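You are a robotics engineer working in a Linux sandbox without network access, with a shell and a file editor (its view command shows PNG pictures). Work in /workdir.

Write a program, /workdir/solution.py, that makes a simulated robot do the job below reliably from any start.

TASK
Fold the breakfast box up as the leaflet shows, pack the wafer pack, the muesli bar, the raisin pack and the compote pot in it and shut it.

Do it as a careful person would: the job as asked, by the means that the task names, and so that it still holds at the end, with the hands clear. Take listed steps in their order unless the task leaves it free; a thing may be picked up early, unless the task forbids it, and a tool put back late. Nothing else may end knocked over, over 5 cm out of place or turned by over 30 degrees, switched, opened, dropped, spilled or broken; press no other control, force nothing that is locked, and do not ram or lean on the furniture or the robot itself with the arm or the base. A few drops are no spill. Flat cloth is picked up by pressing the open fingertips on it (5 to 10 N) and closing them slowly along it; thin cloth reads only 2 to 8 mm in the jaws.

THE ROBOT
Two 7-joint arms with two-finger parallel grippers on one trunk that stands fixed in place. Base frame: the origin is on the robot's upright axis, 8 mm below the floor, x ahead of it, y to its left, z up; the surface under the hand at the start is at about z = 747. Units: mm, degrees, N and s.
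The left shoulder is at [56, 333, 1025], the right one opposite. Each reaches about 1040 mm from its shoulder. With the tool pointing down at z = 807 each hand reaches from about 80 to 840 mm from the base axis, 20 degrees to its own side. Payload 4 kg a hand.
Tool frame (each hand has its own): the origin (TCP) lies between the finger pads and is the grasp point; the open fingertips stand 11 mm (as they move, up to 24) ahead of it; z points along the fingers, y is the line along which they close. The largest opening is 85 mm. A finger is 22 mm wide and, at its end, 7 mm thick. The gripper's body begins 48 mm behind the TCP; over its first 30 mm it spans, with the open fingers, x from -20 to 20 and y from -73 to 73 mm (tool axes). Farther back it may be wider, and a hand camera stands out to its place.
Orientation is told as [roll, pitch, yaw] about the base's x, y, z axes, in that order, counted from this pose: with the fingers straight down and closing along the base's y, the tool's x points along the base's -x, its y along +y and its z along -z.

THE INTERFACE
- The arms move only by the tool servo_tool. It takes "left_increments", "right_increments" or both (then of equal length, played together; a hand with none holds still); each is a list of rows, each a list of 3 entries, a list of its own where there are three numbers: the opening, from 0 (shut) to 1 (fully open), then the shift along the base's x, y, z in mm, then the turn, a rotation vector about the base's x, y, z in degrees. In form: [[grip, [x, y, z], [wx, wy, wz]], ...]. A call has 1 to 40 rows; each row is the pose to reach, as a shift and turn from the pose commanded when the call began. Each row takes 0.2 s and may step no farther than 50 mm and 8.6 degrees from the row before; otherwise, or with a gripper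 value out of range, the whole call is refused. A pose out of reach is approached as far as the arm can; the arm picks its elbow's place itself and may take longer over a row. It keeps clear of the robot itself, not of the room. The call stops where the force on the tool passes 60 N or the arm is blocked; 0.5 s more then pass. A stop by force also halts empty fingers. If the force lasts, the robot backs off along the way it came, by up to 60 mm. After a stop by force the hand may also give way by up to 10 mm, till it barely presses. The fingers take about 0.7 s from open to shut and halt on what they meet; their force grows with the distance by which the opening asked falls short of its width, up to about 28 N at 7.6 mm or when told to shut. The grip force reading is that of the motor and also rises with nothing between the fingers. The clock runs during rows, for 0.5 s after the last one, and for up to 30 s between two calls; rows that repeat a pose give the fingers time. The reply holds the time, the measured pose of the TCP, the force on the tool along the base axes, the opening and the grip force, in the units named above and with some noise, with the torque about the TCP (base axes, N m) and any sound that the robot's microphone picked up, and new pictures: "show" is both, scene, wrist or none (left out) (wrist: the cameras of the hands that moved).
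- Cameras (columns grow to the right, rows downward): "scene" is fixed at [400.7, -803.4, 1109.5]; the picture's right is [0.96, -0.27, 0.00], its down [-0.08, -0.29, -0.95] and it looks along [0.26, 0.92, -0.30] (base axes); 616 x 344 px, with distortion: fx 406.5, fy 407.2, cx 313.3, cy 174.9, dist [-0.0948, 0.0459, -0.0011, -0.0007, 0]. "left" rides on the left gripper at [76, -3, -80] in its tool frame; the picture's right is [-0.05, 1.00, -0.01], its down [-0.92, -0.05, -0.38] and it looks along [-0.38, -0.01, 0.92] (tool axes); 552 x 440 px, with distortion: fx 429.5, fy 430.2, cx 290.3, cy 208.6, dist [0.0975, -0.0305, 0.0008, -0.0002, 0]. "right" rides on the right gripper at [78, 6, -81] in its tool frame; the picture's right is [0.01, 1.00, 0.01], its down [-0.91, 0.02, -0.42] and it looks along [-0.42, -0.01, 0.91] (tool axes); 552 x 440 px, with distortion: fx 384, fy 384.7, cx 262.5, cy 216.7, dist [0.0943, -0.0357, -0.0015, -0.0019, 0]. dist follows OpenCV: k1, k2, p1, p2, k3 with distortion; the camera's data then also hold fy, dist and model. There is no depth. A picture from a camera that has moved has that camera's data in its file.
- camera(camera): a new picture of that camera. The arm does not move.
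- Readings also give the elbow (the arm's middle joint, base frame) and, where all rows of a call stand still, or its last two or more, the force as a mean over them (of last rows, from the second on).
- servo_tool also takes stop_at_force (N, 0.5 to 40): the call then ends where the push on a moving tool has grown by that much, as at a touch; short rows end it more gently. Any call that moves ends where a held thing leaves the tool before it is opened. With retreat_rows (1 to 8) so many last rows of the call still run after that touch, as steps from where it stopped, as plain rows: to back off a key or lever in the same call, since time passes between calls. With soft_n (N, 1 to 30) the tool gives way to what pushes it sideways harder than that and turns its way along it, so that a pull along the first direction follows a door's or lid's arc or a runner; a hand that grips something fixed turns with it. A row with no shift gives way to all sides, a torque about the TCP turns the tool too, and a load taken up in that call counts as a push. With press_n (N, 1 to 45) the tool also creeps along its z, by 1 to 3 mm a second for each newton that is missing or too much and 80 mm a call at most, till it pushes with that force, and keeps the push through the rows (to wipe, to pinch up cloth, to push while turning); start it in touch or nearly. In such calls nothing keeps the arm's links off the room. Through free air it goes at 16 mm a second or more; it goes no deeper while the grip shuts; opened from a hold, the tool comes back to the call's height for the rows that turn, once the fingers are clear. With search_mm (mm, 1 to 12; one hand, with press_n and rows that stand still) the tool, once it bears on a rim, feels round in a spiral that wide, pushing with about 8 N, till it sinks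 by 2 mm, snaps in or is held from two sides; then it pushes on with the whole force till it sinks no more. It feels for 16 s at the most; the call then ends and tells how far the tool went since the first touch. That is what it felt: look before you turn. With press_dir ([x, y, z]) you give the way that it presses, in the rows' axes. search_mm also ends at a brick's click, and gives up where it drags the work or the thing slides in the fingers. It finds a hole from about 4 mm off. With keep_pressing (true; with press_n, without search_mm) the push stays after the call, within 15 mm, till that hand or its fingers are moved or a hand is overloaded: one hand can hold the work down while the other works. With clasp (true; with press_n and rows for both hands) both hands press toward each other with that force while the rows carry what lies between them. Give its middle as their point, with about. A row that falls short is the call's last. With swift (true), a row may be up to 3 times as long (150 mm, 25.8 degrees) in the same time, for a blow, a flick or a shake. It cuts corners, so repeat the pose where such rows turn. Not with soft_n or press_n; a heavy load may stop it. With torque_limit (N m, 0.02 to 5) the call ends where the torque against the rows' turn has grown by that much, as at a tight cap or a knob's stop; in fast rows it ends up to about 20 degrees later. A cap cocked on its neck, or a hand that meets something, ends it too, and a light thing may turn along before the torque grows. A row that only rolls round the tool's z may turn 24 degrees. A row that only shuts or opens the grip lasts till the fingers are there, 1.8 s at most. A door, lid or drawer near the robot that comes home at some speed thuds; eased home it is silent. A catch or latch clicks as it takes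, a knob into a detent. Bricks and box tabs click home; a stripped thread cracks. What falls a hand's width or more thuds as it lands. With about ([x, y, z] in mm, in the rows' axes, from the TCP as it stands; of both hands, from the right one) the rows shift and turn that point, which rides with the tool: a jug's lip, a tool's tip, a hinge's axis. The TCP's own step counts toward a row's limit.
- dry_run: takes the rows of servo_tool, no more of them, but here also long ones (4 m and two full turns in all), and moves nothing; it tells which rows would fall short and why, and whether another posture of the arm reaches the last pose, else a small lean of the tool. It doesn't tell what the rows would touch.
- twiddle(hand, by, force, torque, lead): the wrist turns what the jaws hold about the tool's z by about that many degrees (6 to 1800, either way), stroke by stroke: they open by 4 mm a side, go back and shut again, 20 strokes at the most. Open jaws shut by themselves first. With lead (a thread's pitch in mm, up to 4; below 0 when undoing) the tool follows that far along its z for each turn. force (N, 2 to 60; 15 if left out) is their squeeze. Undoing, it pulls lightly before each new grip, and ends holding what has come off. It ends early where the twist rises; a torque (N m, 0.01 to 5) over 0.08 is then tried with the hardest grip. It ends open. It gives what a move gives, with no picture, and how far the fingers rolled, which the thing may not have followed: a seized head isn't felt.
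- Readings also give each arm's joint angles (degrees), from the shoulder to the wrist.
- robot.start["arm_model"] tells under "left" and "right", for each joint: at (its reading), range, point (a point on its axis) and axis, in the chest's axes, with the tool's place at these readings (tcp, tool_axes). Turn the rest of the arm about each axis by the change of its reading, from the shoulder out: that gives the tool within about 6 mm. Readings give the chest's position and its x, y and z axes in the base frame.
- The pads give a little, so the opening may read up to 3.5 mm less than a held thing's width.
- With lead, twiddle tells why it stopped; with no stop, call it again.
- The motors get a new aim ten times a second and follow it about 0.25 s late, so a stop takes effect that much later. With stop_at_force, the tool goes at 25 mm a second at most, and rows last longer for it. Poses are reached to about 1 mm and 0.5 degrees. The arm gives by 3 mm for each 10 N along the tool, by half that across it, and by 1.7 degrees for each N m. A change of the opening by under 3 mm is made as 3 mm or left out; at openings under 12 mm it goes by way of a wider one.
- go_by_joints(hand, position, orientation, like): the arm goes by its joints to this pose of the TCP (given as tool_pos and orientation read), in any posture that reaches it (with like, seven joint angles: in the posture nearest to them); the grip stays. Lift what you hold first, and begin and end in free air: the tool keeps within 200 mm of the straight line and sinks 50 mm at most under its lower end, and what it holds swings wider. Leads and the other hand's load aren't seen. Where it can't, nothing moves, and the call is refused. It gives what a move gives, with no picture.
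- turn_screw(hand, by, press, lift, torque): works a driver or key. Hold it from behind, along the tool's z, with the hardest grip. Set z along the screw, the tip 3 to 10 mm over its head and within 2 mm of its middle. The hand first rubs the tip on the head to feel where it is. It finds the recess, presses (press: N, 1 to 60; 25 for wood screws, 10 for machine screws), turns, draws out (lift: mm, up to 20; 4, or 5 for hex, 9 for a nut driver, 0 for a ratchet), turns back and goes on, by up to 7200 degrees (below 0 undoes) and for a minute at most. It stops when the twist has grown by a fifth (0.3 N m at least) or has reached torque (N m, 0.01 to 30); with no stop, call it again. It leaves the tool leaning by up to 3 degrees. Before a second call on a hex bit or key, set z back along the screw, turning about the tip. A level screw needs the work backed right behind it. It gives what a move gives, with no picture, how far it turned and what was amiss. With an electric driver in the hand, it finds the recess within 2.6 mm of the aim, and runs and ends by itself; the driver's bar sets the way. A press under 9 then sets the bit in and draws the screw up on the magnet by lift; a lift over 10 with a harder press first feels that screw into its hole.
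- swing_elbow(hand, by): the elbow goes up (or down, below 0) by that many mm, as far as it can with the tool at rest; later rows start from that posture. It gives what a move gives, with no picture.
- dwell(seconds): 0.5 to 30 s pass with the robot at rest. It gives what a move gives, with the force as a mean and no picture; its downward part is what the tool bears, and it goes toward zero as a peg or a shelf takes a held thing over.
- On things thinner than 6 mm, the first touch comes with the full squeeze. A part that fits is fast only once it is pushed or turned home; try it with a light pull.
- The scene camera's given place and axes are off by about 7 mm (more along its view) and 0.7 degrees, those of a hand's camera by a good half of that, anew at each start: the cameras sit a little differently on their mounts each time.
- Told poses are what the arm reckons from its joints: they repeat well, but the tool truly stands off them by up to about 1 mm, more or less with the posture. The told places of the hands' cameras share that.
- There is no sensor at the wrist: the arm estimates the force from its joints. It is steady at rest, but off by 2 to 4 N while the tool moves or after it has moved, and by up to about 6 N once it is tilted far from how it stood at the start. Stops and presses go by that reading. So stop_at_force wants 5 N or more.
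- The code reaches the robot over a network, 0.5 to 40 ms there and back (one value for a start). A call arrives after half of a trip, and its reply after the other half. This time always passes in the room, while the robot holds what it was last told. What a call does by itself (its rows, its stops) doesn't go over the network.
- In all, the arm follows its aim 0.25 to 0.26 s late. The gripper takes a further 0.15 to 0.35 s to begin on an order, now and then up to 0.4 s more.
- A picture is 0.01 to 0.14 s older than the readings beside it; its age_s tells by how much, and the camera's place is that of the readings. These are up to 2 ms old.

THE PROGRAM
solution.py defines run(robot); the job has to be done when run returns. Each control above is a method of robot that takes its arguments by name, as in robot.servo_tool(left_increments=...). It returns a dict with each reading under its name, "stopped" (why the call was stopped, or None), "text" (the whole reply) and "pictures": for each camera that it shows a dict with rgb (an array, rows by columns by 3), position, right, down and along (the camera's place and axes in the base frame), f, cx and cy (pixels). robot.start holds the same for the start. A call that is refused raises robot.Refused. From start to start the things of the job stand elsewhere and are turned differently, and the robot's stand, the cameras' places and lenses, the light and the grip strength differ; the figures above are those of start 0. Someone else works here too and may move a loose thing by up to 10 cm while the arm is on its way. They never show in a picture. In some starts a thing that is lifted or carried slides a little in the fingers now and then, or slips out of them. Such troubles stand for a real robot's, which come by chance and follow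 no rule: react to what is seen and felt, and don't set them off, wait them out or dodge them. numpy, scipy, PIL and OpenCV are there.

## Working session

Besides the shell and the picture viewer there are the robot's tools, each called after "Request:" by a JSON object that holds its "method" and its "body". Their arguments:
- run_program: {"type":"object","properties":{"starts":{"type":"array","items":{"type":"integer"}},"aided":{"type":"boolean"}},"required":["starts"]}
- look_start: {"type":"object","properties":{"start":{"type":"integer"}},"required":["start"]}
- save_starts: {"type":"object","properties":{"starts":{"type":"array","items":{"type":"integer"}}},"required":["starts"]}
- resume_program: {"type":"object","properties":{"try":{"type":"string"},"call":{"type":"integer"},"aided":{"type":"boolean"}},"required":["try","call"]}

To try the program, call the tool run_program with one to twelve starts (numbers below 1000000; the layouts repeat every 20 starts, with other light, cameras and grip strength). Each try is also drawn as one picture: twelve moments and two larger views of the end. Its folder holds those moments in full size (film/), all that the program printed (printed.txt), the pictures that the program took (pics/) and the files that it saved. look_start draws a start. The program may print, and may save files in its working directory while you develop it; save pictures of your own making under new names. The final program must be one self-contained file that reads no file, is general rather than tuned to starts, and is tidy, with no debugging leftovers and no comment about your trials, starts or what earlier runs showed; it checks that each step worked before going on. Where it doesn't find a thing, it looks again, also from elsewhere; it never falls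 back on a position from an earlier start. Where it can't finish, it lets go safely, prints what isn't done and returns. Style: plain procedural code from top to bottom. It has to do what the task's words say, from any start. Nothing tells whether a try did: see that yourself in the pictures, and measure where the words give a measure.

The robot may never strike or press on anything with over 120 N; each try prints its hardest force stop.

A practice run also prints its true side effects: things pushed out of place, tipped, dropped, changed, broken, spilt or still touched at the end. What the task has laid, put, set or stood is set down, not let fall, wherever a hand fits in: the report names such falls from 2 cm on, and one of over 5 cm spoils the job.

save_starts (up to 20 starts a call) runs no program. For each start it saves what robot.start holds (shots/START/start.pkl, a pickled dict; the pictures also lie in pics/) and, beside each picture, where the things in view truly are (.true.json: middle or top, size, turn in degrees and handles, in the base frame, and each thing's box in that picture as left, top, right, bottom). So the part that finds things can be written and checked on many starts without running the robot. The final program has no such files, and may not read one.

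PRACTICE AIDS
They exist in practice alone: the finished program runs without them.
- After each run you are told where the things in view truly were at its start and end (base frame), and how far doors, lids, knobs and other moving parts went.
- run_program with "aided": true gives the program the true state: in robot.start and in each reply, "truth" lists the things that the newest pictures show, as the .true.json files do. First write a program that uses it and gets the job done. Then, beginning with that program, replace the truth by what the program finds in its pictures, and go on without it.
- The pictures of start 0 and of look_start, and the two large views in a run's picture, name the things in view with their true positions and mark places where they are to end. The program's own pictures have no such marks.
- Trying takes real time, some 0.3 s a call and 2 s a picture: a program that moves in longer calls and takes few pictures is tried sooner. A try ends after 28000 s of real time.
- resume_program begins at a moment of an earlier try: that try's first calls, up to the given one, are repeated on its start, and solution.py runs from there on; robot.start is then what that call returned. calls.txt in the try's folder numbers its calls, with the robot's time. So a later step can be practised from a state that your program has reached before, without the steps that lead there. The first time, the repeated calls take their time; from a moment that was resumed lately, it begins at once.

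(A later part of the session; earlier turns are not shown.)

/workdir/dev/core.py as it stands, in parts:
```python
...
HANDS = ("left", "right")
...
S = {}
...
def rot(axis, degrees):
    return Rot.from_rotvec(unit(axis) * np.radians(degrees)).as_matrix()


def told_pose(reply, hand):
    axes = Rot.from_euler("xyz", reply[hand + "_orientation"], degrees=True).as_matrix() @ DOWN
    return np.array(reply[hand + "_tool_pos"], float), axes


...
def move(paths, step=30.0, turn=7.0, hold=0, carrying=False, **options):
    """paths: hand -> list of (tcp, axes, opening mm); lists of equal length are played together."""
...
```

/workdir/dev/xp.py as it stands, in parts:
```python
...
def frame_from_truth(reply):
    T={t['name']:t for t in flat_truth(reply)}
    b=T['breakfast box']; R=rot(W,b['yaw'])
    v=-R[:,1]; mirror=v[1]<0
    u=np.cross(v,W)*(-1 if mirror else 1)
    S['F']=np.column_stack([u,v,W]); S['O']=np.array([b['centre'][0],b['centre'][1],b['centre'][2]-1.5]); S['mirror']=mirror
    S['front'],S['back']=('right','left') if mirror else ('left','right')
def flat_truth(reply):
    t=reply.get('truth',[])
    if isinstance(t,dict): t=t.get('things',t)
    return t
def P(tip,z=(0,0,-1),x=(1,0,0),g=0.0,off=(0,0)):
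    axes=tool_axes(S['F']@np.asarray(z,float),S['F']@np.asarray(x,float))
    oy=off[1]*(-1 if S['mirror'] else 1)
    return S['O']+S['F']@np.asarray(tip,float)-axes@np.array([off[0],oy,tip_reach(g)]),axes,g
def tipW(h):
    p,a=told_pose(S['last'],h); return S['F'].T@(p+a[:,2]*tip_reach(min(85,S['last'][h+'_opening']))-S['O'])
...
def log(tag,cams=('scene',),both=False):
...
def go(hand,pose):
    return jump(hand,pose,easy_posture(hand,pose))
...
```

View /workdir/tmp/a.png

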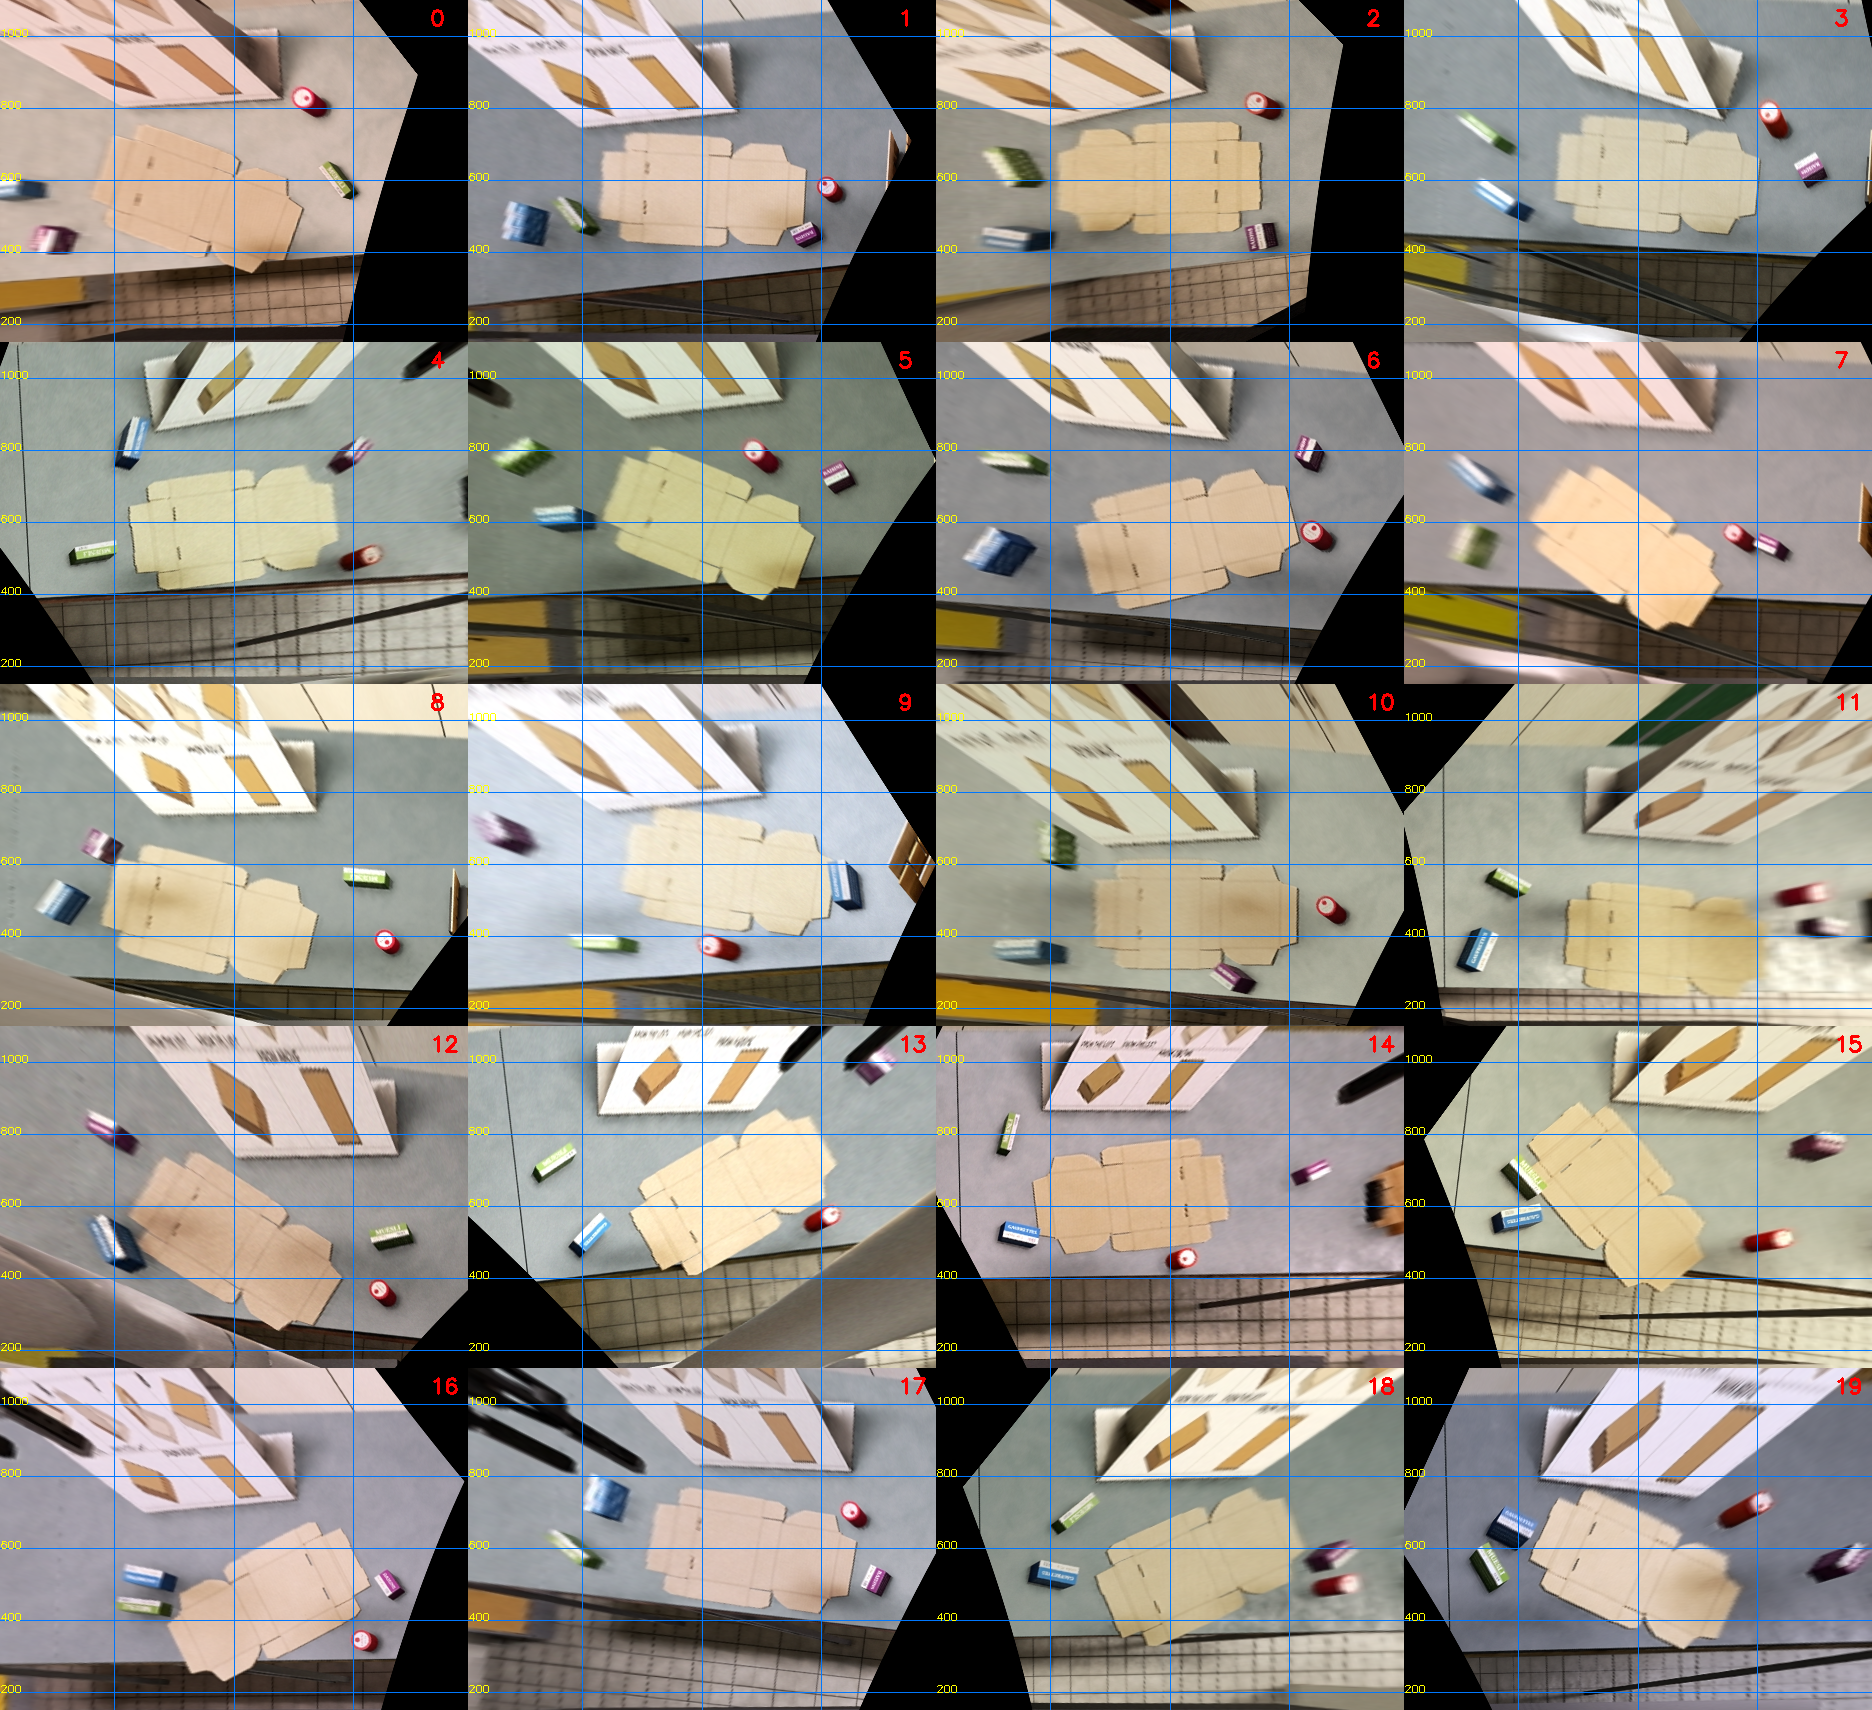

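```bash
cd /workdir && cat > dev/s1.py <<'E'
def mount(hand):
    pic=S['start']['pictures'][hand]; p,a=told_pose(S['start'],hand)
    return a.T@(np.array(pic['position'])-p),a.T@np.array(pic['along'])
def looking(hand,target,dist,yaw,pitch=0):
    """yaw 0: camera on the far side of the tool"""
    a=rot(W,yaw)@rot(V,-pitch)@np.diag([1.0,-1,-1]); m,al=mount(hand)
    return np.asarray(target,float)-a@(m+dist*al),a,85.0
def shot(h,tag):
    r=S['robot'].camera(camera=h); p=dict(r['pictures'][h]); p['hand']=h; p['tool']=told_pose(S['last'],h); p['tag']=tag; p['opening']=S['last'][h+'_opening']
    p['truth']=flat_truth(r); S.setdefault('pics',[]).append(p)
def survey():
    T={t['name']:t for t in flat_truth(S['start'])}; frame_from_truth(S['start'])
    sd={'left':1,'right':-1}
    move({h:looking(h,[700,280*sd[h],745],600,180) for h in HANDS},step=45)
    for h in HANDS: shot(h,'a')
    for h in HANDS: go(h,looking(h,[480,280*sd[h],745],570,0,10))
    for h in HANDS: shot(h,'b')
    mid={S['front']:S['O']+S['F']@[0,40,0],S['back']:S['O']+S['F']@[0,-190,0]}
    for h in HANDS:
        home=S['cmd'][h]; o=HANDS[h=='left']
        move({o:looking(o,[420,400*sd[o],745],450,0,0)},step=45)
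        for yaw,pitch,d in ((-80,10,380),(0,20,400),(80,10,380)):
            move({h:looking(h,mid[h],d,yaw,pitch)},step=45,turn=8.4); shot(h,'c')
        p=P([-60,0,25]); move({h:[P([-60,0,120]),p]},step=45,turn=8.4)
        move({h:P([-60,0,-15])},step=2,stop_at_force=8); log('touch',()); S.setdefault('touch',{})[h]=(tipW(h),S['last'][h+'_contact_force'])
        move({h:[P([-60,0,40]),P([-60,0,250],g=85)]},step=45)
        for n in ('wafer pack','muesli bar','raisin pack','compote pot'):
            if n in T and T[n]['centre'][1]*sd[h]>0:
                c=np.array(T[n]['centre']); far=np.hypot(c[0]-56,c[1]-333*sd[h])
                move({h:looking(h,c,300,0,np.clip((far-560)/7,0,35))},step=45); shot(h,n)
    pickle.dump((S.pop('pics'),S['touch'],{k:v for k,v in S['start'].items()}),open('survey.pkl','wb'))
STAGES=[survey]
E
./B s1
```

```text
(no output)
```

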